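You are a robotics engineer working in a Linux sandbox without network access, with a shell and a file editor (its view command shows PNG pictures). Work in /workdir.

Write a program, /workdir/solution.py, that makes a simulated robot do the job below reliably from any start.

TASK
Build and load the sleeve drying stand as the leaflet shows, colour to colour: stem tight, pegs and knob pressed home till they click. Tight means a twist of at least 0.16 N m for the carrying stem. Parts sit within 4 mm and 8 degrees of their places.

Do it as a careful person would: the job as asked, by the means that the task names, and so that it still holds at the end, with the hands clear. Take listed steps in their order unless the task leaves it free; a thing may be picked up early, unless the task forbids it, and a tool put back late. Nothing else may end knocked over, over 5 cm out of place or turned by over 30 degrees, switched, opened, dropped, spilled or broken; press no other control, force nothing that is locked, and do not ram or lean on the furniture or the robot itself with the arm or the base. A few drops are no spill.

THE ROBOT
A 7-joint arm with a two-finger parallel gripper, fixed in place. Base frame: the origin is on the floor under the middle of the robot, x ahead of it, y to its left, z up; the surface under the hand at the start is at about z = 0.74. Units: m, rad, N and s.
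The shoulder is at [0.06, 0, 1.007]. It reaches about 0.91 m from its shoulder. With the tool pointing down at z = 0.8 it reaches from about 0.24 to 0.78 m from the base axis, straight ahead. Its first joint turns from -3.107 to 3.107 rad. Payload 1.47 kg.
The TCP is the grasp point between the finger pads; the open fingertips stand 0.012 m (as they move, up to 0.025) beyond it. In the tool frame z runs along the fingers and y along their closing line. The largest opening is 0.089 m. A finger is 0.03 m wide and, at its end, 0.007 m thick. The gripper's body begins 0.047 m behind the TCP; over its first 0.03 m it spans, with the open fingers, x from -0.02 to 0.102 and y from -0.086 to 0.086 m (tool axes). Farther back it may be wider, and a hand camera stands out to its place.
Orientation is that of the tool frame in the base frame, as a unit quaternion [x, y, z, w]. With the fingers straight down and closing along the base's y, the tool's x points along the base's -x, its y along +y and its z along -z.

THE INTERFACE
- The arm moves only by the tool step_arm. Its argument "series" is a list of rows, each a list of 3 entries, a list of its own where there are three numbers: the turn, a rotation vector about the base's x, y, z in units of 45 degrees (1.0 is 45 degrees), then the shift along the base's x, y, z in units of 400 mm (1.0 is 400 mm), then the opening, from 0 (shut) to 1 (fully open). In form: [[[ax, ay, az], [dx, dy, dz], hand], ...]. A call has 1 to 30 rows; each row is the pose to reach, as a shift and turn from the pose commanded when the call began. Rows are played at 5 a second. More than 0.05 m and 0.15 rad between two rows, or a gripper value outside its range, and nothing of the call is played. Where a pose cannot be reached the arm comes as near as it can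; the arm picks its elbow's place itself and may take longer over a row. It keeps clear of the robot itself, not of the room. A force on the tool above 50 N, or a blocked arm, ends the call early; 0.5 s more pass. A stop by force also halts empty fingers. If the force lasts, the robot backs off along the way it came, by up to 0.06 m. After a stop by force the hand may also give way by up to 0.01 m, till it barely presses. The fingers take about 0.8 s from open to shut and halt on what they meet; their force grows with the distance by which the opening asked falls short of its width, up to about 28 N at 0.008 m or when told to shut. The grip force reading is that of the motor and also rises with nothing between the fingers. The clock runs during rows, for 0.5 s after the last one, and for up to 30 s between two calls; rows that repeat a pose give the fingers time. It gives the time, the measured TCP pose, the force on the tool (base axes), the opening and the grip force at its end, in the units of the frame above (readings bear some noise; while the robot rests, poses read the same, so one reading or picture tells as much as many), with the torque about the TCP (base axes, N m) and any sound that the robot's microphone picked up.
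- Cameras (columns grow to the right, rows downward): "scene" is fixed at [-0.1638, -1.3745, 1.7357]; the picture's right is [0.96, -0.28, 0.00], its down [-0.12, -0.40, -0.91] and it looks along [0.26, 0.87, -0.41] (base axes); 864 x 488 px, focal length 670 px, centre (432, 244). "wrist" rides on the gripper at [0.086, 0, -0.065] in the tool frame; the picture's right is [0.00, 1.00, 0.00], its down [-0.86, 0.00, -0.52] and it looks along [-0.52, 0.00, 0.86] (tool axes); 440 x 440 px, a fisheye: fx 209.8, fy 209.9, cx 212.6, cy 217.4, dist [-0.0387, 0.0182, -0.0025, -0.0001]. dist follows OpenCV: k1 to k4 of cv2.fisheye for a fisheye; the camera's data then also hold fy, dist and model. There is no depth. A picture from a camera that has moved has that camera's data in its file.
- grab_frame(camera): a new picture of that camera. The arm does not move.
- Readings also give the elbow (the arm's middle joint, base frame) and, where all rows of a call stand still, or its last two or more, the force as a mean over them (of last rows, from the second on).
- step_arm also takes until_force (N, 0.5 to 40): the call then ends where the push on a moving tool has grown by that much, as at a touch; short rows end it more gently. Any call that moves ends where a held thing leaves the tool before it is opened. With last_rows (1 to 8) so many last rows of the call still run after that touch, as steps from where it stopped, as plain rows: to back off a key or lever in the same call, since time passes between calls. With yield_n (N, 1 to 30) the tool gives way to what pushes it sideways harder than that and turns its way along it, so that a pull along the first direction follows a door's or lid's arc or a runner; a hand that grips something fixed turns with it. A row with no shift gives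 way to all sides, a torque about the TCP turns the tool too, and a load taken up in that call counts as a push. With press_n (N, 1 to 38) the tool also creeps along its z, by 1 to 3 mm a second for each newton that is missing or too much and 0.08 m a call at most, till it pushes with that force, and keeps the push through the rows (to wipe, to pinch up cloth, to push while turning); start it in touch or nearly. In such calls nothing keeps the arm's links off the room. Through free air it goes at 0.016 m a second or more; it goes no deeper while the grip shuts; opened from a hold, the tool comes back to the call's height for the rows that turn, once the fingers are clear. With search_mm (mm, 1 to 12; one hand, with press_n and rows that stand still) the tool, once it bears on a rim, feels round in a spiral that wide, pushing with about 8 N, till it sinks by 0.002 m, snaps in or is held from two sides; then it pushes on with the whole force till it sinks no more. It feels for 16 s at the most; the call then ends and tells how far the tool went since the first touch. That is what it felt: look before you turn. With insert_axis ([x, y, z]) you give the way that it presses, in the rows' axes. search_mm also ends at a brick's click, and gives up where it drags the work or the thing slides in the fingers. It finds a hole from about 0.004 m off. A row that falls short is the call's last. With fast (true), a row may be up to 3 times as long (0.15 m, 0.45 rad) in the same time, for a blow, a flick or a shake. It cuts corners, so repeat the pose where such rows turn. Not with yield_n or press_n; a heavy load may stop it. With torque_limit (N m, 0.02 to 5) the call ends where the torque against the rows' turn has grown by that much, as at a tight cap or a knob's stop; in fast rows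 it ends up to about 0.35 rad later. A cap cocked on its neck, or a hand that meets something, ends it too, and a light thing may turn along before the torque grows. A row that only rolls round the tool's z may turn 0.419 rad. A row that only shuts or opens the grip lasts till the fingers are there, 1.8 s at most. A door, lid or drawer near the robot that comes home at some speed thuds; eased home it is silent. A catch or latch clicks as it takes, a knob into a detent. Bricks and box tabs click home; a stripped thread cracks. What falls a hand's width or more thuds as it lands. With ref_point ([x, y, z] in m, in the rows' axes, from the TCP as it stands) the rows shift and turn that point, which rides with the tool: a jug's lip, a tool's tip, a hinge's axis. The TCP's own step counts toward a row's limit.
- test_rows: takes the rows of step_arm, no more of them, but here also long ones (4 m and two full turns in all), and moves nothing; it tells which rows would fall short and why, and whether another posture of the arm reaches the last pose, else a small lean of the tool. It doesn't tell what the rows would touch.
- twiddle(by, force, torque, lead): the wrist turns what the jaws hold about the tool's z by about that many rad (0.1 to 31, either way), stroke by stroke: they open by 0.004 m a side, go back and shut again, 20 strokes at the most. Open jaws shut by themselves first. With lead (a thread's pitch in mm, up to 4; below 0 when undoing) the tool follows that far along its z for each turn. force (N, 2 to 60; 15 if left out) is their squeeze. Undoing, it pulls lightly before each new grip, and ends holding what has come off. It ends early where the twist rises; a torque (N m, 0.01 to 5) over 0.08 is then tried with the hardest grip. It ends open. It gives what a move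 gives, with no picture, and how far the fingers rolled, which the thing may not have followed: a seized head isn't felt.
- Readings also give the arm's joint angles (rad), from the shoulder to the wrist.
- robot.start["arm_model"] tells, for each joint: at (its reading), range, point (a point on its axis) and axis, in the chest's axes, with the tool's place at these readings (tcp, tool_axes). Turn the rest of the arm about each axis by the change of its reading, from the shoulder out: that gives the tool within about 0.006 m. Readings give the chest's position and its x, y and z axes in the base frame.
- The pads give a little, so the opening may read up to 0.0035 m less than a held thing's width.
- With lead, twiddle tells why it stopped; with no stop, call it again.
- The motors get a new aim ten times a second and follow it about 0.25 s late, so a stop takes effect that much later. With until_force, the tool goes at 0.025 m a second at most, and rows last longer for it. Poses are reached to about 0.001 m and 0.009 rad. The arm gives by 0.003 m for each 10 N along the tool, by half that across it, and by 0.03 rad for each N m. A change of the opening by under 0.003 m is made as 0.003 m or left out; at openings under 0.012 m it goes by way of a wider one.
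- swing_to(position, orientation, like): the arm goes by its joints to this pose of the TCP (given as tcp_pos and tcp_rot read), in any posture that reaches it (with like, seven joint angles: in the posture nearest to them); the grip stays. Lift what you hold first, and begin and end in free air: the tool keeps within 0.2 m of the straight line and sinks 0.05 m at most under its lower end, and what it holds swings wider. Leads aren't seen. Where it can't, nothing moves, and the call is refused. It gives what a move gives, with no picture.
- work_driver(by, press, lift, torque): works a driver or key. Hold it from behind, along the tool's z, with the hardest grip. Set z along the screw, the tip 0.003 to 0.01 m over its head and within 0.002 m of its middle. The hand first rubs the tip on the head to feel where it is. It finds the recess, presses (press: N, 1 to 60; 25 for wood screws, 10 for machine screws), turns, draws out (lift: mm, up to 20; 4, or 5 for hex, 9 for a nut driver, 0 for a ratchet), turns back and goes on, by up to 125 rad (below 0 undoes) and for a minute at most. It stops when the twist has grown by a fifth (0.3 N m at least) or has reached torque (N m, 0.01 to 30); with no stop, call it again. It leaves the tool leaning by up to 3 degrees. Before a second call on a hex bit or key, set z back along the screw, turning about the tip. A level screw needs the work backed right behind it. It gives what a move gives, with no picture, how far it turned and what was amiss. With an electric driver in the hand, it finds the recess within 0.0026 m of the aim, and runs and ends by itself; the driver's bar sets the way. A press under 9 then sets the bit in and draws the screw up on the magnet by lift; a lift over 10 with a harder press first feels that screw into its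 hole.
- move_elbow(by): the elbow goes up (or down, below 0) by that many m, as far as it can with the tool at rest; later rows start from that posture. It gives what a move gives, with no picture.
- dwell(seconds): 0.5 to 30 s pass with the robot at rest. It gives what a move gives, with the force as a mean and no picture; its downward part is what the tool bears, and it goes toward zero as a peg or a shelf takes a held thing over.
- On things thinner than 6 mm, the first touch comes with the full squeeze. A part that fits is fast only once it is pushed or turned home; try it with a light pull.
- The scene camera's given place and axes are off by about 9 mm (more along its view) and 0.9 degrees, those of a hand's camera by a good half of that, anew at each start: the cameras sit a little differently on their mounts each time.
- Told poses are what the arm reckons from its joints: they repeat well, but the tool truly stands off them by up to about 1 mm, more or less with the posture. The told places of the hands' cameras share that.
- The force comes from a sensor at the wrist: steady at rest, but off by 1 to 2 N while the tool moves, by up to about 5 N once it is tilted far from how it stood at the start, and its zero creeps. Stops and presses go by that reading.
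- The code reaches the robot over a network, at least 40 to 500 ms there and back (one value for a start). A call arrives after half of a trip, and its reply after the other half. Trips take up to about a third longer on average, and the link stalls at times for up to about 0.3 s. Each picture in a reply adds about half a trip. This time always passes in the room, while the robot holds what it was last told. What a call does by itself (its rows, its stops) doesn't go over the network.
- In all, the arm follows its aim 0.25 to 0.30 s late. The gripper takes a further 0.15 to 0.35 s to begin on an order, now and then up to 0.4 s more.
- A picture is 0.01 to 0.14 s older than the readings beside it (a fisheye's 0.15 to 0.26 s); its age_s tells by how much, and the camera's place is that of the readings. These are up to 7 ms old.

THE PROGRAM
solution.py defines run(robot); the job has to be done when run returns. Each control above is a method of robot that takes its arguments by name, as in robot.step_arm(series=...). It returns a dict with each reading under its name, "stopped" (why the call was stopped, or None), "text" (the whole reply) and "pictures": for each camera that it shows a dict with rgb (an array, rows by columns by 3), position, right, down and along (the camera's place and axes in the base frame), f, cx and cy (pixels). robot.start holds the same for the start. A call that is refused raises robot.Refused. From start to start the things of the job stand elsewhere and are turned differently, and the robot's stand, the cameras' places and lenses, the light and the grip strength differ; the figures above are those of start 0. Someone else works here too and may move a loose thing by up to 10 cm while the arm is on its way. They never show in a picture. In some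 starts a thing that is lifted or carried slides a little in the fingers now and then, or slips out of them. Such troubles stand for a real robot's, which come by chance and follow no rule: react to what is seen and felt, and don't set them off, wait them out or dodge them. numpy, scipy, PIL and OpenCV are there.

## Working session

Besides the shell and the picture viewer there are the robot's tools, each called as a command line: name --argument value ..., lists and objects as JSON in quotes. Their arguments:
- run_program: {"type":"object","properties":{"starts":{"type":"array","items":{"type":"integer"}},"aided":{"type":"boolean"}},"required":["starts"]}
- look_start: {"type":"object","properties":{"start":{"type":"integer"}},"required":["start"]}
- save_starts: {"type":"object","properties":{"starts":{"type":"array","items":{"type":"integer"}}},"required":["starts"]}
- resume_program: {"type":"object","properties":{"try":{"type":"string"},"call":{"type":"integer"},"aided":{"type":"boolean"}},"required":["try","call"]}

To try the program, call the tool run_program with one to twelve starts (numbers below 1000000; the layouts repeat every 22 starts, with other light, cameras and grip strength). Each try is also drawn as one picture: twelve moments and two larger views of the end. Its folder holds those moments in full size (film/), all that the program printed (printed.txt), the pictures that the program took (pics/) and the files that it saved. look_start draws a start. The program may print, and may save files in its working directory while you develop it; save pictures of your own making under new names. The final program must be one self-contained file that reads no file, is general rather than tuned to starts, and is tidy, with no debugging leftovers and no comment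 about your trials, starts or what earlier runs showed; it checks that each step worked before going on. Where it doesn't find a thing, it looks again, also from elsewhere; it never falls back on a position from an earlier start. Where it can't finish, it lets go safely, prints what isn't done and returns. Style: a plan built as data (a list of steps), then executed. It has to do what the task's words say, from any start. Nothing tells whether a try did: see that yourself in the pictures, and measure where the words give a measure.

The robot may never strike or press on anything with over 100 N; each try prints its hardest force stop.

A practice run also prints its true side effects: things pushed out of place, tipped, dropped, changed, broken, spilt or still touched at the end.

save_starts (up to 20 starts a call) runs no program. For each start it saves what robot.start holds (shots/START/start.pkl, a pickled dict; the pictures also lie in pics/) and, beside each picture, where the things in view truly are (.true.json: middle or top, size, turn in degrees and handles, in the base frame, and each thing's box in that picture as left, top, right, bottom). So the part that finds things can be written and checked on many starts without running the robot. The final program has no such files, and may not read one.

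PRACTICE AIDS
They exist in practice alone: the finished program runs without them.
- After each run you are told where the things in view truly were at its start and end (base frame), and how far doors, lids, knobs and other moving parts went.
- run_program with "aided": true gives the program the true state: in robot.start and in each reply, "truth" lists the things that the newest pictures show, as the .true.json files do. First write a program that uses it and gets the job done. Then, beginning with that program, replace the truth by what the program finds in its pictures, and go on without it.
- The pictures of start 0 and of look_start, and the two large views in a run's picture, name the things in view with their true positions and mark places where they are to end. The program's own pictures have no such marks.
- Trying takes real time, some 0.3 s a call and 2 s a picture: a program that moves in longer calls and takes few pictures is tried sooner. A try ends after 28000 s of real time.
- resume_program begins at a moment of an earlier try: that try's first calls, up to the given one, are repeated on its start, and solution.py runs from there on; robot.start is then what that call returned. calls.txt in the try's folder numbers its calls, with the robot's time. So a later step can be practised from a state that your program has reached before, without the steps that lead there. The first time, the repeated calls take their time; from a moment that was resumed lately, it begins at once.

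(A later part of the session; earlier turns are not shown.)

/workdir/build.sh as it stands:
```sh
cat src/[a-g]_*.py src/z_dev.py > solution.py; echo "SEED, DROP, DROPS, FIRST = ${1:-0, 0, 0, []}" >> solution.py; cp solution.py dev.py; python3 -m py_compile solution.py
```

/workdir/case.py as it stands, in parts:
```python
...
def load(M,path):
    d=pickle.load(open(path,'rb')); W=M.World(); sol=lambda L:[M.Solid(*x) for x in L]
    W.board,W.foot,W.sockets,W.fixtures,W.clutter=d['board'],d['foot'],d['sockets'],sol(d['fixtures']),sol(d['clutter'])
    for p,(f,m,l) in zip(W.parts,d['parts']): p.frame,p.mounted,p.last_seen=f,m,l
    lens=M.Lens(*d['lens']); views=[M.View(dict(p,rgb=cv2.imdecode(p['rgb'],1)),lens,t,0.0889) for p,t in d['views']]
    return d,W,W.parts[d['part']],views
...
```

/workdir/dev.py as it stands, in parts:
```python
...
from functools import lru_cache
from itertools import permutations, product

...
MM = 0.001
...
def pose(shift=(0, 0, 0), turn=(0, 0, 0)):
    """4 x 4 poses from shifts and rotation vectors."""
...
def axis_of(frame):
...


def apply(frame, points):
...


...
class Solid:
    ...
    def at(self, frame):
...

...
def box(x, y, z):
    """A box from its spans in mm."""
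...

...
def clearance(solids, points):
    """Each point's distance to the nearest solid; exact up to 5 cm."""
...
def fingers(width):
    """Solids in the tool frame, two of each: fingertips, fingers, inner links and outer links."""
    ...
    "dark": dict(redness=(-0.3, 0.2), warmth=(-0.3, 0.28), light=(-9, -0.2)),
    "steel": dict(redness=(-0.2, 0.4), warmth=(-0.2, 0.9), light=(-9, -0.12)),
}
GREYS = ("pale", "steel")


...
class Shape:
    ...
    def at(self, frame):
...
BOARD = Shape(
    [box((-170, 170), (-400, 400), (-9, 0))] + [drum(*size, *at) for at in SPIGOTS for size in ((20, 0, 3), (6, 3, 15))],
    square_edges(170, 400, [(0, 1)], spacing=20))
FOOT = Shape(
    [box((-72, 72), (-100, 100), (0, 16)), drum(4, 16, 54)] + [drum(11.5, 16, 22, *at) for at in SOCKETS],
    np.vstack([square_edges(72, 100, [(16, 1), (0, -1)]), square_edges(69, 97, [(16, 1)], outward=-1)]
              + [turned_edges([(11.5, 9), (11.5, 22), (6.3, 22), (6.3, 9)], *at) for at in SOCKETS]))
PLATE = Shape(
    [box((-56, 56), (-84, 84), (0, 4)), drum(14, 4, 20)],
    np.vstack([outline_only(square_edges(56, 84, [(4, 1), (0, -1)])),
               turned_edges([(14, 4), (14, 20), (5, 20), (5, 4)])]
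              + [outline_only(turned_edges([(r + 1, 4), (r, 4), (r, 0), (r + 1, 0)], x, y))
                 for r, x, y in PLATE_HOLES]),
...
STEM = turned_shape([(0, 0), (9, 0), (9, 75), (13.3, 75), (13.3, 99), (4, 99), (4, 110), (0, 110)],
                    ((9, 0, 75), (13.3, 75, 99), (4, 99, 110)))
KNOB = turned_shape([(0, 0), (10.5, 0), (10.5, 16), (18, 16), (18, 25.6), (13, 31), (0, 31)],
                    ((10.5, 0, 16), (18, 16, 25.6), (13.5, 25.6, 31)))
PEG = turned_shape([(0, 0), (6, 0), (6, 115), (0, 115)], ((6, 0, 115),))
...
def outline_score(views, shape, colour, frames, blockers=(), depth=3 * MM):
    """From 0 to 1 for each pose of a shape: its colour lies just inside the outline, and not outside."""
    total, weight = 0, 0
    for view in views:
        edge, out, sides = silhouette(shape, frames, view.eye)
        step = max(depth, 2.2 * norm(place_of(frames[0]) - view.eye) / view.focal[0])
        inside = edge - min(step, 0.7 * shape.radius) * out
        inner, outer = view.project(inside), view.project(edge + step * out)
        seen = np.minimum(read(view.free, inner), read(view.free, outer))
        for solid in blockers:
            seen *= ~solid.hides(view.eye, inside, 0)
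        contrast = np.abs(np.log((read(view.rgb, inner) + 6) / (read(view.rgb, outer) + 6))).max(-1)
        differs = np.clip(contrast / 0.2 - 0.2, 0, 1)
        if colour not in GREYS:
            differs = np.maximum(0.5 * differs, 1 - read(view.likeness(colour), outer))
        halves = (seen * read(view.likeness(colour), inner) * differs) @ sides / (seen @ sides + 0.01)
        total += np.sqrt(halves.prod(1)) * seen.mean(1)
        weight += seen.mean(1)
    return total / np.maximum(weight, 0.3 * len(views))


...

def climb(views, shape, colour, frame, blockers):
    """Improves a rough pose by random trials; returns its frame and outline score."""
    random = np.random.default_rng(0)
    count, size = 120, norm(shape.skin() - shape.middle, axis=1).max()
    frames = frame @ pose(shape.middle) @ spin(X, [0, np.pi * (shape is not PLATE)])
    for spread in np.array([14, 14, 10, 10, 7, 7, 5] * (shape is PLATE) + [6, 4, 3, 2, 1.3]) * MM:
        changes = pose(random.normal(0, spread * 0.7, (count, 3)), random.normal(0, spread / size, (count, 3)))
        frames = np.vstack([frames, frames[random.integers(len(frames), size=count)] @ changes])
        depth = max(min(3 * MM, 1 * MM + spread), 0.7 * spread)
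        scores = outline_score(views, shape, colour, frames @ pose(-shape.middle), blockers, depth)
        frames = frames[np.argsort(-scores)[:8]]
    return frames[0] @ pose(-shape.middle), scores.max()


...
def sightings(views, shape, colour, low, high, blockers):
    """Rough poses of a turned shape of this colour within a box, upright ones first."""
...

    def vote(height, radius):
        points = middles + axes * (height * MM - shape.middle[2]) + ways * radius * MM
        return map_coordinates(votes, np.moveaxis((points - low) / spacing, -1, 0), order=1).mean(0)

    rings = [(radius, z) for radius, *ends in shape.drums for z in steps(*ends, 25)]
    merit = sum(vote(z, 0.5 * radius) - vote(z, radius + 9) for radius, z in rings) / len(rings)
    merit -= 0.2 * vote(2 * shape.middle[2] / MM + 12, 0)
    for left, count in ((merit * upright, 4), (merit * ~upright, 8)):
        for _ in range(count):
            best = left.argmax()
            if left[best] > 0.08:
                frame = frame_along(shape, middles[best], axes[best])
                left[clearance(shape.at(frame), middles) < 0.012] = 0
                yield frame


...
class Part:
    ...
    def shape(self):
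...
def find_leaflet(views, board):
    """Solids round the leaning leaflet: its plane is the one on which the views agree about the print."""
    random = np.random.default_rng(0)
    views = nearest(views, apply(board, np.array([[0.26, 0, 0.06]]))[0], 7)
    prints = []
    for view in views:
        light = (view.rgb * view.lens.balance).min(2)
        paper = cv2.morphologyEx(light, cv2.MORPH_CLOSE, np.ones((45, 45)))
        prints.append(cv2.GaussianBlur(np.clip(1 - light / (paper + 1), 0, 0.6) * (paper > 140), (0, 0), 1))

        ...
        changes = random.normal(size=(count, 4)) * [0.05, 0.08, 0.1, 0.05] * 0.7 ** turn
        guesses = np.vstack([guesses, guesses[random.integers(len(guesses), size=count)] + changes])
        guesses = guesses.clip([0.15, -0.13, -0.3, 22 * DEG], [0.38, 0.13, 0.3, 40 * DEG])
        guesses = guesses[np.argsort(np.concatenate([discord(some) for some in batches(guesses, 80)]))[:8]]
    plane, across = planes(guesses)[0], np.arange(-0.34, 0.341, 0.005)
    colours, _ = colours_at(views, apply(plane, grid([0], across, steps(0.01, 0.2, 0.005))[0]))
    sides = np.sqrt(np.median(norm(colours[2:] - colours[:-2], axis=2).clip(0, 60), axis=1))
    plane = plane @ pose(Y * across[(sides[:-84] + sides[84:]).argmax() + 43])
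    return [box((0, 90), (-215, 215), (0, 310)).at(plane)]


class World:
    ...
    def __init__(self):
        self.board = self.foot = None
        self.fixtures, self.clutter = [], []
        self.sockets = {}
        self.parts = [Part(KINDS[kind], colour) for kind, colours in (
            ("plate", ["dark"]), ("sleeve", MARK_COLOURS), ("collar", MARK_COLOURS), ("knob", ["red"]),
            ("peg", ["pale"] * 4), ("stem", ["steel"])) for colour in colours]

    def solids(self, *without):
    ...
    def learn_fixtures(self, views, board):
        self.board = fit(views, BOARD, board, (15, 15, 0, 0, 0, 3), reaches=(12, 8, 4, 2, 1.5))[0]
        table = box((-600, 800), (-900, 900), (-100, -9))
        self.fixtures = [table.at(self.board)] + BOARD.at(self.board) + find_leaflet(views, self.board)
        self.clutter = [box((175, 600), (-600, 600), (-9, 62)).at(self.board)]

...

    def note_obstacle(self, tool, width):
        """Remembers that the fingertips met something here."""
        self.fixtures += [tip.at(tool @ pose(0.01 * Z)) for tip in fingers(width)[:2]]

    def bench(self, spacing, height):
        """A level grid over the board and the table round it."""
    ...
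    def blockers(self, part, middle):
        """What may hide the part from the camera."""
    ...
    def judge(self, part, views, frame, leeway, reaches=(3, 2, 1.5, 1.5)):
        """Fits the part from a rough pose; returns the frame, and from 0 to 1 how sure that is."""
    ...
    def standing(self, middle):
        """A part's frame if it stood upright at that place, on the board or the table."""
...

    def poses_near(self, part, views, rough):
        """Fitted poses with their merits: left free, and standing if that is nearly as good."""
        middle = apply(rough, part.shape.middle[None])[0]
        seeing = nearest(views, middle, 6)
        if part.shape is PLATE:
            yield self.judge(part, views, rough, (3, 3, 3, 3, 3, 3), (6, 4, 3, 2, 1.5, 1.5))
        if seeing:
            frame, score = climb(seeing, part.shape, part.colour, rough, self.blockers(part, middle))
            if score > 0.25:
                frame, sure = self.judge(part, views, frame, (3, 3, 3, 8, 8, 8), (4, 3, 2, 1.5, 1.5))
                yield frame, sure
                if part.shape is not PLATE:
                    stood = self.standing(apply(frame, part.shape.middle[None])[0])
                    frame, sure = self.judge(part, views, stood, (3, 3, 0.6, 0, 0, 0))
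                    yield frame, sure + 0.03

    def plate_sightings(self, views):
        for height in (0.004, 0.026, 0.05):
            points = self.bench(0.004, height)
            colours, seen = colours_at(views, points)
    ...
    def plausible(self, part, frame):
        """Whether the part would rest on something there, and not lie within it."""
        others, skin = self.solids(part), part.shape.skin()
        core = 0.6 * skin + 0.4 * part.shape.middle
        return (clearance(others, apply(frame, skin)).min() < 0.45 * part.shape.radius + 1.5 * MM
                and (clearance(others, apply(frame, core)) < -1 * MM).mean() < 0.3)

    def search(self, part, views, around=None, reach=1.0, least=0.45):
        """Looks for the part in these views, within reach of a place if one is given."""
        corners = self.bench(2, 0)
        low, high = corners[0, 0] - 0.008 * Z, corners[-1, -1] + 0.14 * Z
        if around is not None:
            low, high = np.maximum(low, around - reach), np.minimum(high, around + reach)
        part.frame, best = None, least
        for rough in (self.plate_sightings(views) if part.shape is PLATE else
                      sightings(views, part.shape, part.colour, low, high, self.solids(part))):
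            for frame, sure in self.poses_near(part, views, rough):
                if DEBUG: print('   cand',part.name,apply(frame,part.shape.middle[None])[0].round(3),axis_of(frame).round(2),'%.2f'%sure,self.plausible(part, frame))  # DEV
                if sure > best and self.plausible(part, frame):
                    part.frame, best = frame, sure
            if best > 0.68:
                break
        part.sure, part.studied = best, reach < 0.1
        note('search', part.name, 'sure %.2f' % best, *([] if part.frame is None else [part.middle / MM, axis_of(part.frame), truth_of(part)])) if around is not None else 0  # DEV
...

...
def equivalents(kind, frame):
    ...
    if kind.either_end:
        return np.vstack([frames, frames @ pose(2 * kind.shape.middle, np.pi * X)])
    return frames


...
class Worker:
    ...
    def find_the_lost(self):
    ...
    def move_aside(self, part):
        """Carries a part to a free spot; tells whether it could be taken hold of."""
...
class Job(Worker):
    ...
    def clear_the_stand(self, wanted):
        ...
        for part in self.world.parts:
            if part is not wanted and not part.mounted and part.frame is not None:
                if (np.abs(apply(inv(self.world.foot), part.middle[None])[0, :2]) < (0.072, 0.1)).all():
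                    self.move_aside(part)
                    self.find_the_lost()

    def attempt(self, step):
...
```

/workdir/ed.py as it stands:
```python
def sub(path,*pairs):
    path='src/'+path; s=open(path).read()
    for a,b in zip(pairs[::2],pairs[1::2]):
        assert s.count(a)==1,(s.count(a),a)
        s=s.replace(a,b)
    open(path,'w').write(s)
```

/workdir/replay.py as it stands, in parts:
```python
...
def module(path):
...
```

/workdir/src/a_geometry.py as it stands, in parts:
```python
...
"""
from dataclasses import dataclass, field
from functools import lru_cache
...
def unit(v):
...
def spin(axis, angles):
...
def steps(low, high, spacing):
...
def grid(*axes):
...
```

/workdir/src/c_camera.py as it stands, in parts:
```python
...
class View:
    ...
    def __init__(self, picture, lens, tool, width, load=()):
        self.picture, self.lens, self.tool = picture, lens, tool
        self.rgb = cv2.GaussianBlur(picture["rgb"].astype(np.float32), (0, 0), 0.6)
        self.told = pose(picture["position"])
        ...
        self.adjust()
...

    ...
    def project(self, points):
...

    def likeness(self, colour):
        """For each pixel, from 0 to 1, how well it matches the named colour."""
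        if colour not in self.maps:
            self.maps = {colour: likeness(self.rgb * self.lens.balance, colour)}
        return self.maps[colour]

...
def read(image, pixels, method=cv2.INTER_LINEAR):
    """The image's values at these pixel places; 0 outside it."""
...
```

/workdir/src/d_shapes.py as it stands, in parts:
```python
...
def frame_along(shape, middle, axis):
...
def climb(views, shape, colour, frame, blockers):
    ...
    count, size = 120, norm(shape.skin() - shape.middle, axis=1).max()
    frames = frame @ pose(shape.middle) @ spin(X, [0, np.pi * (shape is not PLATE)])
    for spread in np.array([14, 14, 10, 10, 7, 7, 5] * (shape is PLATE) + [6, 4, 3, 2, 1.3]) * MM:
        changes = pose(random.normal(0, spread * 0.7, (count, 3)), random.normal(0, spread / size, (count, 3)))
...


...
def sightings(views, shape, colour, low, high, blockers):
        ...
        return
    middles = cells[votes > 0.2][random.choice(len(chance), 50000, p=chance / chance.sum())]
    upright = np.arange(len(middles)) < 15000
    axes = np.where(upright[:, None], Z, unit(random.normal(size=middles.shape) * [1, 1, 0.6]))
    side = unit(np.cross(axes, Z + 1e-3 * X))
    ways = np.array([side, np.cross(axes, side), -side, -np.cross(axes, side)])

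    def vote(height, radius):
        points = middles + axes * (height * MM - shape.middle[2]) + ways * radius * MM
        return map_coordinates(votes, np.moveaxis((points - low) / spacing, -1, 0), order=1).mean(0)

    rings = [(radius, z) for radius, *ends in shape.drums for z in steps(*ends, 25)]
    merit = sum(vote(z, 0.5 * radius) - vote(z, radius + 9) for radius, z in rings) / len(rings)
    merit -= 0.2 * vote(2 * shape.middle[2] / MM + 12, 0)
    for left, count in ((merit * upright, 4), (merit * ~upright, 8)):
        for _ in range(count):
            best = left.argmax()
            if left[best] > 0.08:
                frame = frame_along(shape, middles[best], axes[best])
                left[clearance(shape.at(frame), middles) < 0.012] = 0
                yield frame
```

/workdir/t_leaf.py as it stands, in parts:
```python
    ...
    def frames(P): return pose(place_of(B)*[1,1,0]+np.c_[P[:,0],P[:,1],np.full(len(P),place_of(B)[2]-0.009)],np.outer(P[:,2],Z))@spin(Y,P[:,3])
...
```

```bash
cd /workdir; cat > e1.py <<'E'
from ed import sub
sub('c_camera.py','''    "steel": dict(redness=(-0.2, 0.4), warmth=(-0.2, 0.9), light=(-9, -0.12)),
}
GREYS = ("pale", "steel")''','''    "steel": dict(redness=(-0.2, 0.4), warmth=(-0.2, 0.9), light=(-9, -0.12)),
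    "shine": dict(redness=(-0.05, 0.17), warmth=(-0.06, 0.24), light=(-0.5, 9)),     # along lying steel
}
GREYS = ("pale", "steel", "shine")''')
sub('d_shapes.py','''    total, weight = 0, 0
    for view in views:
        edge, out, sides''','''    total, weight = 0, 0
    if colour == "steel" and abs(axis_of(frames[0])[2]) < 0.7:
        colour, depth = "shine", max(depth, 5.5 * MM)
    for view in views:
        edge, out, sides''')
sub('d_shapes.py','''    for left, count in ((merit * upright, 4), (merit * ~upright, 8)):''','''    for left, count in ((merit * upright, 4 * (colour != "shine")), (merit * ~upright, 8 * (colour != "steel"))):''')
sub('e_world.py','''        if part.shape is PLATE:
            yield self.judge(part, views, rough, (3, 3, 3, 3, 3, 3), (6, 4, 3, 2, 1.5, 1.5))
        if seeing:
            frame, score = climb(seeing, part.shape, part.colour, rough, self.blockers(part, middle))
            if score > 0.25:
                frame, sure = self.judge(part, views, frame, (3, 3, 3, 8, 8, 8), (4, 3, 2, 1.5, 1.5))
                yield frame, sure
                if part.shape is not PLATE:
                    stood = self.standing(apply(frame, part.shape.middle[None])[0])
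                    frame, sure = self.judge(part, views, stood, (3, 3, 0.6, 0, 0, 0))
                    yield frame, sure + 0.03
''','''        if part.shape is PLATE:
            yield self.judge(part, views, rough, (3, 3, 3, 3, 3, 3), (6, 4, 3, 2, 1.5, 1.5))
        if not seeing:
            return
        climbed, score = climb(seeing, part.shape, part.colour, rough, self.blockers(part, middle))
        if score < 0.25:
            return
        for frame in [climbed] + [end_for_end(part.shape, climbed)] * (part.shape in (STEM, KNOB)):
            frame, sure = self.judge(part, views, frame, (3, 3, 3, 8, 8, 8), (4, 3, 2, 1.5, 1.5))
            yield frame, sure
        middle = apply(frame, part.shape.middle[None])[0]
        if part.shape is not PLATE and not self.over_foot(middle):
            frame, sure = self.judge(part, views, self.standing(middle), (3, 3, 0.6, 0, 0, 0))
            yield frame, sure + 0.03
''')
sub('e_world.py','''    def poses_near(self''','''    def over_foot(self, point):
        return (np.abs(apply(inv(self.foot), point[None])[0, :2]) < FOOT.solids[0].half[:2]).all()

    def poses_near(self''')
sub('e_world.py','''        others, skin = self.solids(part), part.shape.skin()
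        core = 0.6 * skin + 0.4 * part.shape.middle
        return (clearance(others, apply(frame, skin)).min() < 0.45 * part.shape.radius + 1.5 * MM
                and (clearance(others, apply(frame, core)) < -1 * MM).mean() < 0.3)
''','''        others = [solid for solid in self.solids(part) if solid is not self.leaflet]
        skin = apply(frame, part.shape.skin())
        core = 0.6 * skin + 0.4 * apply(frame, part.shape.middle[None])
        socketed = part.shape is PEG and abs(axis_of(frame)[2]) > 0.95
        return (clearance(others, skin - (0.45 * part.shape.radius + 1.5 * MM) * Z).min() < 0
                and (clearance(others, skin) < -3 * MM).mean() < (0.25 if socketed else 0.08)
                and (clearance(others + [self.leaflet], core) < -1 * MM).mean() < 0.3)
''')
sub('e_world.py','''        part.frame, best = None, least
        for rough in (self.plate_sightings(views) if part.shape is PLATE else
                      sightings(views, part.shape, part.colour, low, high, self.solids(part))):
''','''        colours = ("shine", "steel") if part.shape is STEM else (part.colour,)
        found = [sightings(views, part.shape, colour, low, high, self.solids(part)) for colour in colours]
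        known = [] if part.frame is None else [part.frame]
        part.frame, best = None, least
        for rough in chain(known, *([self.plate_sightings(views)] if part.shape is PLATE else found)):
''')
sub('e_world.py','''            if best > 0.68:''','''            if best > (0.8 if part.colour in GREYS else 0.68):''')
sub('e_world.py','''        self.board = self.foot = None
''','''        self.board = self.foot = self.leaflet = None
''')
sub('e_world.py','''        self.fixtures = [table.at(self.board)] + BOARD.at(self.board) + find_leaflet(views, self.board)
''','''        self.leaflet = find_leaflet(views, self.board)
        self.fixtures = [table.at(self.board)] + BOARD.at(self.board) + [self.leaflet]
''')
sub('e_world.py','''    return [box((0, 90), (-215, 215), (0, 310)).at(plane)]''','''    return box((0, 90), (-215, 215), (0, 310)).at(plane)''')
sub('e_world.py','''"""Solids round the leaning leaflet''','''"""A solid round the leaning leaflet''')
sub('e_world.py','''    def note_obstacle(self, tool, width):
        """Remembers that the fingertips met something here."""
        self.fixtures += [tip.at(tool @ pose(0.01 * Z)) for tip in fingers(width)[:2]]

''','')
sub('d_shapes.py','''def climb(''','''def end_for_end(shape, frames):
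    return frames @ pose(2 * shape.middle, np.pi * X)


def climb(''')
sub('f_plan.py','frames @ pose(2 * kind.shape.middle, np.pi * X)','end_for_end(kind.shape, frames)')
sub('a_geometry.py','import permutations','import chain, permutations')
sub('g_job.py','''            if part is not wanted and not part.mounted and part.frame is not None:
                if (np.abs(apply(inv(self.world.foot), part.middle[None])[0, :2]) < (0.072, 0.1)).all():
                    self.move_aside(part)
                    self.find_the_lost()
''','''            if part is not wanted and not part.mounted and part.frame is not None and self.world.over_foot(part.middle):
                self.move_aside(part)
                self.find_the_lost()
''')
E
python3 e1.py; sh build.sh; sed -i "s/    for p,(f,m,l) in zip/    W.leaflet=W.fixtures[12]\n    for p,(f,m,l) in zip/" case.py
cat > t_find.py <<'E'
import sys,time,numpy as np
from replay import module; from case import *
M=module('dev.py'); M.note=lambda *a:None
if sys.argv[1]=='-v': M.DEBUG=True; sys.argv.pop(1)
for c in sys.argv[1:]:
    d,W,part,views=load(M,c); t0=time.process_time()
    T=[t for t in d['truth'] if not any(o is not part and o.frame is not None and norm(o.middle-t['centre'])<0.012 and o.shape is part.shape for o in W.parts)]
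    if not T: continue
    t=min(T,key=lambda t:norm(t['centre']-(d['around'] if d['around'] is not None else 0*M.Z)))
    inreach=d['around'] is None or np.abs(t['centre']-d['around']).max()<d['reach']
    ok=W.search(part,views,d['around'],d['reach'],0.5 if d['reach']<0.1 else 0.45)
    e=(t['centre']-part.middle)*1e3 if ok else None
    dt=np.degrees(np.arccos(np.clip(M.axis_of(part.frame)[2],-1,1))) if ok else 0; tt=t.get('tilt',0)
    if part.kind.either_end: dt,tt=min(dt,180-dt),min(tt,180-tt)
    good=(ok and norm(e)<4.5 and abs(dt-tt)<8) or (not ok and not inreach)
    print('ok ' if good else 'BAD',c[6:-4],'in' if inreach else 'out','%.2f'%part.sure,e if e is None else e.round().astype(int).tolist(),'tilt %d/%d'%(dt,tt),'%.0fs'%(time.process_time()-t0),flush=True)
E
export OMP_NUM_THREADS=1; (python3 t_find.py cases/021s{2,11}_*stem* cases/021s0* > v/c1.txt 2>&1 & python3 t_find.py cases/021s13*stem* > v/c2.txt 2>&1; wait); cat v/c1.txt v/c2.txt
```

```text
ok  021s2_03_stem_mid in 0.76 [0, 0, -1] tilt 85/86 4s
ok  021s2_04_stem_near out 0.50 None tilt 0/86 3s
ok  021s2_05_stem_all in 0.71 [0, 2, -4] tilt 89/86 8s
ok  021s2_06_stem_near out 0.50 None tilt 0/86 4s
BAD 021s11_03_stem_mid in 0.69 [12, -1, 0] tilt 100/86 3s
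ok  021s11_04_stem_near out 0.50 None tilt 0/86 3s
BAD 021s11_07_stem_mid out 0.73 [-299, -268, -9] tilt 28/86 3s
BAD 021s11_08_stem_near out 0.54 [-226, 134, 29] tilt 80/86 3s
ok  021s0_01_peg_mid in 0.95 [0, 1, 1] tilt 3/4 1s
ok  021s0_02_peg_near in 0.91 [0, 1, 1] tilt 3/4 0s
BAD 021s0_03_peg_mid in 0.56 [30, 20, 0] tilt 89/90 2s
ok  021s0_04_peg_near in 0.95 [0, 0, 0] tilt 89/90 0s
BAD 021s13_05_stem_mid in 0.46 [-383, 54, -36] tilt 0/83 4s
ok  021s13_06_stem_near out 0.50 None tilt 0/83 3s
BAD 021s13_07_stem_all in 0.62 [-479, -319, -34] tilt 18/83 8s
ok  021s13_08_stem_near out 0.50 None tilt 0/83 3s
BAD 021s13_09_stem_mid out 0.61 [-252, -179, -64] tilt 4/83 3s
ok  021s13_10_stem_near out 0.50 None tilt 0/83 3s
BAD 021s13_11_stem_all in 0.65 [-383, -193, 4] tilt 93/83 8s
ok  021s13_12_stem_near out 0.50 None tilt 0/83 3s
BAD 021s13_13_stem_mid out 0.48 [-372, -204, -31] tilt 47/83 3s
BAD 021s13_14_stem_near out 0.53 [-274, -87, -56] tilt 26/83 4s
BAD 021s13_15_stem_all in 0.49 [26, -61, 6] tilt 89/83 8s
ok  021s13_16_stem_near out 0.50 None tilt 0/83 3s
```

```bash
cd /workdir; export OMP_NUM_THREADS=1; python3 t_find.py -v cases/021s11_03* cases/021s13_05* cases/021s0_03* cases/021s11_07* | paste - - | sed 's/  */ /g' | cut -c1-170
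```

```text
 agreement 0.43 outline 0.81	 cand stem [0.6 0.146 0.788] [-0.98 0.03 -0.19] 0.69 True
 agreement 0.35 outline 0.78	 cand stem [0.602 0.147 0.787] [0.97 0.06 0.25] 0.64 True
 agreement 0.23 outline 0.42	 cand stem [0.378 0.406 0.755] [ 0.41 -0.91 -0.05] 0.35 True
 agreement 0.21 outline 0.39	 cand stem [0.383 0.401 0.757] [-0.3 0.95 -0.02] 0.33 True
 agreement 0.20 outline 0.15	 cand stem [0.385 0.401 0.797] [0. 0. 1.] 0.20 True
 agreement 0.27 outline 0.51	 cand stem [0.386 0.41 0.784] [ 0.48 -0.75 0.45] 0.43 False
 agreement 0.42 outline 0.48	 cand stem [0.386 0.409 0.783] [-0.52 0.71 -0.48] 0.46 False
 agreement 0.17 outline 0.17	 cand stem [0.385 0.41 0.796] [0. 0. 1.] 0.20 True
 agreement 0.51 outline 0.76	 cand stem [0.842 0.07 0.749] [ 0.06 1. -0.08] 0.68 False
 agreement 0.46 outline 0.19	 cand stem [0.844 0.068 0.749] [ 0.01 -0.99 0.13] 0.28 False
 agreement 0.38 outline 0.34	 cand stem [0.843 0.068 0.795] [0. 0. 1.] 0.38 True
 agreement 0.27 outline 0.59	 cand stem [0.791 0.357 0.814] [ 0.91 0.25 -0.34] 0.48 False
 agreement 0.28 outline 0.39	 cand stem [0.791 0.354 0.817] [-0.96 -0.16 0.25] 0.35 False
 agreement 0.17 outline 0.13	 cand stem [0.789 0.351 0.796] [0. 0. 1.] 0.17 True
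 agreement 0.32 outline 0.48	 cand stem [0.733 0.43 0.878] [ 0.36 0.88 -0.31] 0.43 False
 agreement 0.29 outline 0.43	 cand stem [0.742 0.436 0.874] [-0.37 -0.9 0.22] 0.39 False
 agreement 0.23 outline 0.23	 cand stem [0.742 0.436 0.805] [0. 0. 1.] 0.26 True
 agreement 0.21 outline 0.48	 cand stem [0.451 0.035 0.818] [-0.19 0.96 -0.22] 0.39 False
 agreement 0.20 outline 0.40	 cand stem [0.447 0.032 0.813] [ 0.22 -0.95 0.22] 0.33 False
 agreement 0.08 outline 0.07	 cand stem [0.446 0.029 0.805] [0. 0. 1.] 0.10 True
 agreement 0.29 outline 0.56	 cand stem [0.475 0.026 0.847] [-0.46 -0.74 -0.5 ] 0.47 False
 agreement 0.25 outline 0.44	 cand stem [0.479 0.024 0.851] [0.39 0.79 0.47] 0.38 False
 agreement 0.11 outline 0.00	 cand stem [0.479 0.022 0.805] [0. 0. 1.] 0.07 True
 agreement 0.30 outline 0.32	 cand stem [0.725 0.196 0.798] [ 0.12 -0.12 -0.99] 0.32 False
 agreement 0.31 outline 0.48	 cand stem [0.729 0.2 0.789] [-0.12 0.08 0.99] 0.43 False
 agreement 0.35 outline 0.00	 cand stem [0.731 0.203 0.806] [0. 0. 1.] 0.15 False
 agreement 0.26 outline 0.37	 cand stem [0.834 0.375 0.813] [ 0.39 -0.24 -0.89] 0.33 False
 agreement 0.30 outline 0.43	 cand stem [0.838 0.376 0.809] [-0.38 0.15 0.91] 0.38 False
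 agreement 0.28 outline 0.20	 cand stem [0.838 0.373 0.796] [0. 0. 1.] 0.26 True
 agreement 0.22 outline 0.52	 cand stem [0.745 0.22 0.755] [-0.21 0.31 0.93] 0.42 False
 agreement 0.43 outline 0.35	 cand stem [0.746 0.217 0.75 ] [ 0.27 -0.27 -0.92] 0.38 False
 agreement 0.31 outline 0.00	 cand stem [0.744 0.215 0.796] [0. 0. 1.] 0.13 False
 agreement 0.40 outline 0.59	 cand stem [0.828 0.095 0.84 ] [ 0.27 -0.29 -0.92] 0.52 False
 agreement 0.36 outline 0.55	 cand stem [0.825 0.095 0.839] [-0.23 0.32 0.92] 0.49 False
 agreement 0.27 outline 0.37	 cand stem [0.826 0.094 0.796] [0. 0. 1.] 0.37 True
BAD 021s11_03_stem_mid in 0.69 [12, -1, 0] tilt 100/86 3s	 agreement 0.45 outline 0.49
 cand stem [ 0.695 -0.069 0.754] [ 0.14 0.99 -0.04] 0.47 False	 agreement 0.47 outline 0.34
 cand stem [ 0.694 -0.065 0.753] [-0.1 -0.98 0.18] 0.38 False	 agreement 0.37 outline 0.46
 cand stem [ 0.698 -0.065 0.796] [0. 0. 1.] 0.46 True	 agreement 0.17 outline 0.45
 cand stem [0.28 0.219 0.754] [ 0.31 -0.95 -0.11] 0.36 True	 agreement 0.22 outline 0.39
 cand stem [0.281 0.219 0.757] [-0.26 0.96 0.09] 0.33 True	 agreement 0.22 outline 0.05
 cand stem [0.284 0.222 0.795] [0. 0. 1.] 0.14 True	 agreement 0.18 outline 0.48
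 cand stem [ 0.654 -0.105 0.779] [ 0.44 -0.67 -0.59] 0.38 True	 agreement 0.23 outline 0.43
 cand stem [ 0.653 -0.105 0.79 ] [-0.46 0.76 0.45] 0.36 False	 agreement 0.14 outline 0.10
 cand stem [ 0.651 -0.105 0.795] [0. 0. 1.] 0.14 True	 agreement 0.26 outline 0.50
 cand stem [0.284 0.011 0.762] [ 0.23 0.95 -0.21] 0.42 True	 agreement 0.27 outline 0.42
 cand stem [0.279 0.007 0.755] [-0.21 -0.94 0.27] 0.37 True	 agreement 0.26 outline 0.31
 cand stem [0.279 0.008 0.795] [0. 0. 1.] 0.32 True	 agreement 0.56 outline 0.69
 cand stem [0.437 0.053 0.766] [ 0.01 -1. -0.07] 0.65 False	 agreement 0.43 outline 0.00
 cand stem [0.438 0.052 0.761] [0.01 1. 0.03] 0.15 False	 agreement 0.23 outline 0.07
 cand stem [0.675 0.02 0.801] [ 0.41 -0.54 -0.73] 0.13 True	 agreement 0.19 outline 0.01
 cand stem [0.674 0.019 0.802] [-0.33 0.47 0.82] 0.07 False	 agreement 0.14 outline 0.12
 cand stem [0.674 0.02 0.796] [0. 0. 1.] 0.16 True	 agreement 0.36 outline 0.33
 cand stem [0.428 0.055 0.797] [ 0.24 0.32 -0.92] 0.34 False	 agreement 0.25 outline 0.46
 cand stem [0.426 0.055 0.799] [-0.29 -0.39 0.87] 0.39 True	 agreement 0.14 outline 0.26
 cand stem [0.425 0.056 0.805] [0. 0. 1.] 0.25 True	 agreement 0.35 outline 0.51
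 cand stem [0.696 0.213 0.878] [-0.4 0.88 0.25] 0.45 False	 agreement 0.35 outline 0.56
 cand stem [0.693 0.209 0.878] [ 0.42 -0.89 -0.16] 0.49 False	 agreement 0.14 outline 0.06
 cand stem [0.694 0.216 0.796] [0. 0. 1.] 0.12 True	 agreement 0.44 outline 0.13
 cand stem [0.641 0.059 0.798] [-0.13 0.1 0.99] 0.24 False	 agreement 0.42 outline 0.45
 cand stem [0.637 0.055 0.801] [ 0.09 -0.13 -0.99] 0.44 False	 agreement 0.28 outline 0.00
 cand stem [0.639 0.058 0.805] [0. 0. 1.] 0.12 False	 agreement 0.42 outline 0.64
 cand stem [ 0.687 -0.033 0.831] [-0.07 0.22 0.97] 0.57 False	 agreement 0.42 outline 0.49
 cand stem [ 0.685 -0.032 0.836] [ 0.08 -0.23 -0.97] 0.47 False	 agreement 0.36 outline 0.32
 cand stem [ 0.686 -0.033 0.796] [0. 0. 1.] 0.36 True	 agreement 0.54 outline 0.51
 cand stem [0.656 0.069 0.759] [-0.08 -0.02 1. ] 0.52 False	 agreement 0.33 outline 0.31
 cand stem [0.655 0.064 0.762] [ 0.13 0.07 -0.99] 0.32 False	 agreement 0.27 outline 0.00
 cand stem [0.656 0.066 0.796] [0. 0. 1.] 0.12 False	 agreement 0.34 outline 0.52
 cand stem [0.674 0.253 0.834] [-0.17 -0. -0.99] 0.46 False	 agreement 0.35 outline 0.47
 cand stem [0.679 0.25 0.833] [ 0.11 -0.04 0.99] 0.43 False	 agreement 0.27 outline 0.27
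 cand stem [0.679 0.252 0.795] [0. 0. 1.] 0.30 True	BAD 021s13_05_stem_mid in 0.46 [-383, 54, -36] tilt 0/83 4s
 agreement 0.55 outline 0.35	 cand peg [0.545 0.35 0.841] [-0.02 0.03 1. ] 0.42 False
 agreement 0.94 outline 0.00	 cand peg [0.545 0.349 0.805] [0. 0. 1.] 0.34 False
 agreement 0.29 outline 0.47	 cand peg [ 0.42 -0.04 0.812] [-0.27 0.09 -0.96] 0.41 False
 agreement 0.25 outline 0.12	 cand peg [ 0.423 -0.037 0.807] [0. 0. 1.] 0.19 True
 agreement 0.46 outline 0.59	 cand peg [0.545 0.344 0.84 ] [ 0.02 0.12 -0.99] 0.55 False
 agreement 0.94 outline 0.00	 cand peg [0.545 0.349 0.805] [0. 0. 1.] 0.34 False
 agreement 0.38 outline 0.44	 cand peg [ 0.738 -0.047 0.813] [-0.05 -0.04 1. ] 0.42 False
 agreement 0.31 outline 0.37	 cand peg [ 0.737 -0.05 0.806] [0. 0. 1.] 0.38 True
 agreement 0.27 outline 0.47	 cand peg [ 0.403 -0.003 0.764] [0.03 0.99 0.15] 0.40 True
 agreement 0.35 outline 0.24	 cand peg [ 0.399 -0.002 0.808] [0. 0. 1.] 0.31 True
 agreement 0.73 outline 0.00	 cand peg [0.812 0.224 0.748] [ 0.01 -1. 0. ] 0.24 False
 agreement 0.37 outline 0.20	 cand peg [0.814 0.224 0.798] [0. 0. 1.] 0.29 True
 agreement 0.50 outline 0.54	 cand peg [ 0.504 -0.032 0.858] [0.46 0.79 0.4 ] 0.52 False
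 agreement 0.21 outline 0.20	 cand peg [ 0.504 -0.036 0.807] [0. 0. 1.] 0.23 True
 agreement 0.32 outline 0.36	 cand peg [ 0.466 -0.007 0.822] [ 0.22 -0.95 0.21] 0.34 False
 agreement 0.20 outline 0.01	 cand peg [ 0.468 -0.006 0.807] [0. 0. 1.] 0.11 True
 agreement 0.26 outline 0.46	 cand peg [0.405 0.002 0.766] [-0.01 -0.99 -0.14] 0.39 True
 agreement 0.25 outline 0.25	 cand peg [ 0.401 -0.001 0.807] [0. 0. 1.] 0.28 True
 agreement 0.24 outline 0.46	 cand peg [0.409 0.349 0.77 ] [0.03 0.98 0.2 ] 0.39 True
 agreement 0.29 outline 0.15	 cand peg [0.406 0.352 0.807] [0. 0. 1.] 0.22 True
 agreement 0.47 outline 0.59	 cand peg [0.545 0.344 0.84 ] [ 0.02 0.12 -0.99] 0.55 False
 agreement 0.95 outline 0.00	 cand peg [0.545 0.349 0.805] [0. 0. 1.] 0.35 False
 agreement 0.54 outline 0.57	 cand peg [0.563 0.132 0.782] [-0.84 -0.54 -0.01] 0.56 True
BAD 021s0_03_peg_mid in 0.56 [30, 20, 0] tilt 89/90 2s	 agreement 0.33 outline 0.72
 cand stem [0.83 0.072 0.797] [-0.39 0.4 0.83] 0.59 True	 agreement 0.41 outline 0.60
 cand stem [0.826 0.073 0.8 ] [ 0.4 -0.37 -0.84] 0.54 False	 agreement 0.26 outline 0.37
 cand stem [0.825 0.073 0.796] [0. 0. 1.] 0.37 True	 agreement 0.34 outline 0.48
 cand stem [0.666 0.211 0.814] [ 0.01 -0.34 -0.94] 0.43 True	 agreement 0.38 outline 0.28
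 cand stem [0.665 0.21 0.815] [0.01 0.34 0.94] 0.31 True	 agreement 0.47 outline 0.67
 cand stem [0.839 0.019 0.754] [ 0.29 -0.83 -0.48] 0.60 False	 agreement 0.33 outline 0.52
 cand stem [0.837 0.023 0.758] [-0.34 0.79 0.51] 0.46 False	 agreement 0.14 outline 0.08
 cand stem [0.838 0.021 0.796] [0. 0. 1.] 0.13 True	 agreement 0.37 outline 0.65
 cand stem [0.876 0.187 0.841] [-0.19 -0.98 -0.09] 0.56 False	 agreement 0.34 outline 0.54
 cand stem [0.875 0.188 0.844] [0.11 0.99 0.08] 0.48 False	 agreement 0.30 outline 0.14
 cand stem [0.876 0.191 0.796] [0. 0. 1.] 0.22 False	 agreement 0.29 outline 0.77
 cand stem [0.831 0.015 0.774] [ 0.43 -0.7 -0.56] 0.61 True	 agreement 0.32 outline 0.61
 cand stem [0.828 0.017 0.775] [-0.37 0.71 0.59] 0.51 True	 agreement 0.15 outline 0.09
 cand stem [0.831 0.018 0.796] [0. 0. 1.] 0.14 True	 agreement 0.34 outline 0.67
 cand stem [0.861 0.411 0.882] [ 0.71 0.46 -0.52] 0.56 False	 agreement 0.28 outline 0.47
 cand stem [0.86 0.409 0.881] [-0.71 -0.49 0.5 ] 0.41 False	 agreement 0.24 outline 0.21
 cand stem [0.862 0.408 0.797] [0. 0. 1.] 0.25 True	 agreement 0.43 outline 0.88
 cand stem [0.911 0.413 0.797] [ 0.06 -0.48 0.88] 0.73 True	 agreement 0.48 outline 0.63
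 cand stem [0.912 0.414 0.797] [ 0.1 0.48 -0.87] 0.58 True	 agreement 0.26 outline 0.54
 cand stem [0.912 0.412 0.796] [0. 0. 1.] 0.47 True	 agreement 0.25 outline 0.58
 cand stem [0.802 0.42 0.874] [ 0.38 0.8 -0.46] 0.47 False	 agreement 0.17 outline 0.54
 cand stem [0.801 0.425 0.878] [-0.42 -0.58 0.69] 0.42 False	 agreement 0.20 outline 0.22
 cand stem [0.799 0.426 0.796] [0. 0. 1.] 0.25 True	 agreement 0.45 outline 0.74
 cand stem [0.855 0.1 0.772] [ 0.01 0.1 -0.99] 0.65 False	 agreement 0.48 outline 0.86
 cand stem [0.86 0.095 0.772] [-0.17 -0.06 0.98] 0.73 False	 agreement 0.34 outline 0.18
 cand stem [0.86 0.096 0.796] [0. 0. 1.] 0.27 False	 agreement 0.41 outline 0.79
 cand stem [0.795 0.446 0.776] [ 0.3 0.45 -0.84] 0.66 False	 agreement 0.45 outline 0.77
 cand stem [0.792 0.446 0.774] [-0.2 -0.49 0.85] 0.66 False	 agreement 0.25 outline 0.47
 cand stem [0.791 0.445 0.796] [0. 0. 1.] 0.42 True	 agreement 0.44 outline 0.92
 cand stem [0.859 0.047 0.764] [-0.05 0.24 -0.97] 0.76 False	 agreement 0.49 outline 0.86
 cand stem [0.859 0.046 0.769] [ 0.03 -0.23 0.97] 0.74 False	 agreement 0.24 outline 0.29
 cand stem [0.857 0.048 0.796] [0. 0. 1.] 0.30 True	 agreement 0.50 outline 0.35
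 cand stem [0.892 0.116 0.834] [ 0.19 0.03 -0.98] 0.40 False	 agreement 0.43 outline 0.20
 cand stem [0.885 0.118 0.837] [-0.14 -0.03 0.99] 0.28 False	 agreement 0.32 outline 0.12
 cand stem [0.889 0.119 0.797] [0. 0. 1.] 0.21 False	BAD 021s11_07_stem_mid out 0.73 [-299, -268, -9] tilt 28/86 3s
```

```bash
cd /workdir; cat > e2.py <<'E'
from ed import sub
sub('c_camera.py','''        self.picture, self.lens, self.tool = picture, lens, tool
''','''        self.picture, self.lens, self.tool, self.heed = picture, lens, tool, 1
''')
sub('c_camera.py','''    def likeness(self, colour):
        """For each pixel, from 0 to 1, how well it matches the named colour."""
        if colour not in self.maps:
            self.maps = {colour: likeness(self.rgb * self.lens.balance, colour)}
''','''    def news_since(self, earlier):
        """A copy that heeds only the colours that have changed since an earlier view from this place."""
        rays = self.rays(grid(*map(np.arange, self.free.shape))[..., ::-1])
        now, before = np.log(self.rgb + 12), np.log(read(earlier.rgb, earlier.project(self.eye + 0.35 * rays)) + 12)
        before += np.median((now - before)[self.free > 0.9], 0)
        near = np.ones((3, 3))
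        change = np.maximum(now - cv2.dilate(before, near), cv2.erode(before, near) - now).max(-1)
        news = copy(self)
        news.heed, news.maps = cv2.dilate(np.clip(cv2.blur(change, (3, 3)) / 0.06 - 0.5, 0, 1), np.ones((5, 5))), {}
        return news

    def likeness(self, colour):
        """For each pixel, from 0 to 1, how well it matches the named colour."""
        if colour not in self.maps:
            self.maps = {colour: likeness(self.rgb * self.lens.balance, colour) * self.heed}
''')
sub('a_geometry.py','from dataclasses import','from copy import copy\nfrom dataclasses import')
sub('d_shapes.py','''    frames = frame @ pose(shape.middle) @ spin(X, [0, np.pi * (shape is not PLATE)])
''','''    frames = frame @ pose([shape.middle])
''')
sub('d_shapes.py','''    middles = cells[votes > 0.2][random.choice(len(chance), 50000, p=chance / chance.sum())]
    upright = np.arange(len(middles)) < 15000
    axes = np.where(upright[:, None], Z, unit(random.normal(size=middles.shape) * [1, 1, 0.6]))
    side = unit(np.cross(axes, Z + 1e-3 * X))
    ways = np.array([side, np.cross(axes, side), -side, -np.cross(axes, side)])

    def vote(height, radius):
        points = middles + axes * (height * MM - shape.middle[2]) + ways * radius * MM
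        return map_coordinates(votes, np.moveaxis((points - low) / spacing, -1, 0), order=1).mean(0)

    rings = [(radius, z) for radius, *ends in shape.drums for z in steps(*ends, 25)]
    merit = sum(vote(z, 0.5 * radius) - vote(z, radius + 9) for radius, z in rings) / len(rings)
    merit -= 0.2 * vote(2 * shape.middle[2] / MM + 12, 0)
    for left, count in ((merit * upright, 4 * (colour != "shine")), (merit * ~upright, 8 * (colour != "steel"))):
        for _ in range(count):
            best = left.argmax()
            if left[best] > 0.08:
                frame = frame_along(shape, middles[best], axes[best])
                left[clearance(shape.at(frame), middles) < 0.012] = 0
                yield frame
''','''
    def merit_of(middles, axes):
        side = unit(np.cross(axes, Z + 1e-3 * X))
        ways = np.array([side, np.cross(axes, side), -side, -np.cross(axes, side)])

        def vote(height, radius):
            points = middles + axes * (height * MM - shape.middle[2]) + ways * radius * MM
            return map_coordinates(votes, np.moveaxis((points - low) / spacing, -1, 0), order=1).mean(0)

        rings = [(radius, z) for radius, *ends in shape.drums for z in steps(*ends, 25)]
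        merit = sum(vote(z, 0.4 * radius) - vote(z, radius + 9) for radius, z in rings) / len(rings)
        return merit - 0.2 * vote(2 * shape.middle[2] / MM + 12, 0)

    for wobble, count in ((0, 4 * (colour != "shine")), (1, 8 * (colour != "steel"))):
        middles = cells[votes > 0.2][random.choice(len(chance), 15000 + 15000 * wobble, p=chance / chance.sum())]
        axes = unit(1e-6 * Z + wobble * random.normal(size=middles.shape) * [1, 1, 0.5])
        merit = merit_of(middles, axes)
        for spread in (1, 0.6, 0.3):
            keep = np.argsort(-merit)[:len(merit) // 8]
            slides, shifts, turns = random.normal(0, spread, (3, 4, len(keep), 3))
            new_middles = np.vstack(middles[keep] + 0.4 * shape.middle[2] * slides[..., :1] * axes[keep] + spacing * shifts)
            new_axes = np.vstack(unit(axes[keep] + 0.2 * wobble * turns))
            middles, axes = np.vstack([middles[keep], new_middles]), np.vstack([axes[keep], new_axes])
            merit = np.r_[merit[keep], merit_of(new_middles, new_axes)]
        for _ in range(count):
            best = merit.argmax()
            if merit[best] > 0.08:
                frame = frame_along(shape, middles[best], axes[best])
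                merit[clearance(shape.at(frame), middles) < 0.012] = 0
                yield frame
''')
sub('e_world.py','''        if not seeing:
            return
        climbed, score = climb(seeing, part.shape, part.colour, rough, self.blockers(part, middle))
        if score < 0.25:
            return
        for frame in [climbed] + [end_for_end(part.shape, climbed)] * (part.shape in (STEM, KNOB)):
            frame, sure = self.judge(part, views, frame, (3, 3, 3, 8, 8, 8), (4, 3, 2, 1.5, 1.5))
            yield frame, sure
        middle = apply(frame, part.shape.middle[None])[0]
        if part.shape is not PLATE and not self.over_foot(middle):
            frame, sure = self.judge(part, views, self.standing(middle), (3, 3, 0.6, 0, 0, 0))
            yield frame, sure + 0.03
''','''        starts = [rough] + [end_for_end(part.shape, rough)] * (part.shape in (STEM, KNOB))
        for start in starts if seeing else []:
            frame, score = climb(seeing, part.shape, part.colour, start, self.blockers(part, middle))
            if score > 0.25:
                frame, sure = self.judge(part, views, frame, (3, 3, 3, 8, 8, 8), (4, 3, 2, 1.5, 1.5))
                yield frame, sure
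                centre = apply(frame, part.shape.middle[None])[0]
                if part.shape is not PLATE and not self.over_foot(centre):
                    frame, sure = self.judge(part, views, self.standing(centre), (3, 3, 0.6, 0, 0, 0))
                    yield frame, sure + 0.03
''')
E
python3 e2.py; sh build.sh
export OMP_NUM_THREADS=1; (python3 t_find.py cases/021s{2,11}_*stem*{mid,all}* cases/021s0* cases/021s18*peg* > v/c1.txt 2>&1 & python3 t_find.py cases/021s13*stem*{mid,all}* cases/021s{5,8,3}_*peg*mid* > v/c2.txt 2>&1; wait); cat v/c1.txt v/c2.txt
```

```text
ok  021s2_03_stem_mid in 0.77 [0, 0, -1] tilt 85/86 6s
ok  021s2_05_stem_all in 0.76 [0, 0, 0] tilt 85/86 11s
ok  021s11_03_stem_mid in 0.84 [1, 0, -3] tilt 87/86 2s
BAD 021s11_07_stem_mid out 0.67 [-219, 75, -10] tilt 29/86 5s
Traceback (most recent call last):
  File "/workdir/t_find.py", line 6, in <module>
    d,W,part,views=load(M,c); t0=time.process_time()
                   ~~~~^^^^^
  File "/workdir/case.py", line 4, in load
    d=pickle.load(open(path,'rb')); W=M.World(); sol=lambda L:[M.Solid(*x) for x in L]
                  ~~~~^^^^^^^^^^^
FileNotFoundError: [Errno 2] No such file or directory: 'cases/021s11_*stem*all*'
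ok  021s13_05_stem_mid in 0.71 [0, -1, -2] tilt 81/83 7s
BAD 021s13_09_stem_mid out 0.66 [-257, -181, -52] tilt 173/83 5s
BAD 021s13_13_stem_mid out 0.60 [-244, -175, -33] tilt 172/83 5s
BAD 021s13_07_stem_all in 0.58 [-472, -392, -40] tilt 27/83 11s
ok  021s13_11_stem_all in 0.72 [0, 0, 0] tilt 84/83 11s
BAD 021s13_15_stem_all in 0.53 [30, -292, 8] tilt 98/83 11s
ok  021s5_01_peg_mid in 0.96 [0, 0, 1] tilt 0/0 1s
ok  021s5_03_peg_mid in 0.96 [0, -1, 1] tilt 0/0 1s
BAD 021s5_05_peg_mid in 0.69 [0, -1, -19] tilt 0/0 2s
ok  021s8_01_peg_mid in 0.97 [0, 0, -1] tilt 75/75 2s
ok  021s3_01_peg_mid in 0.96 [0, 0, -1] tilt 89/90 2s
```

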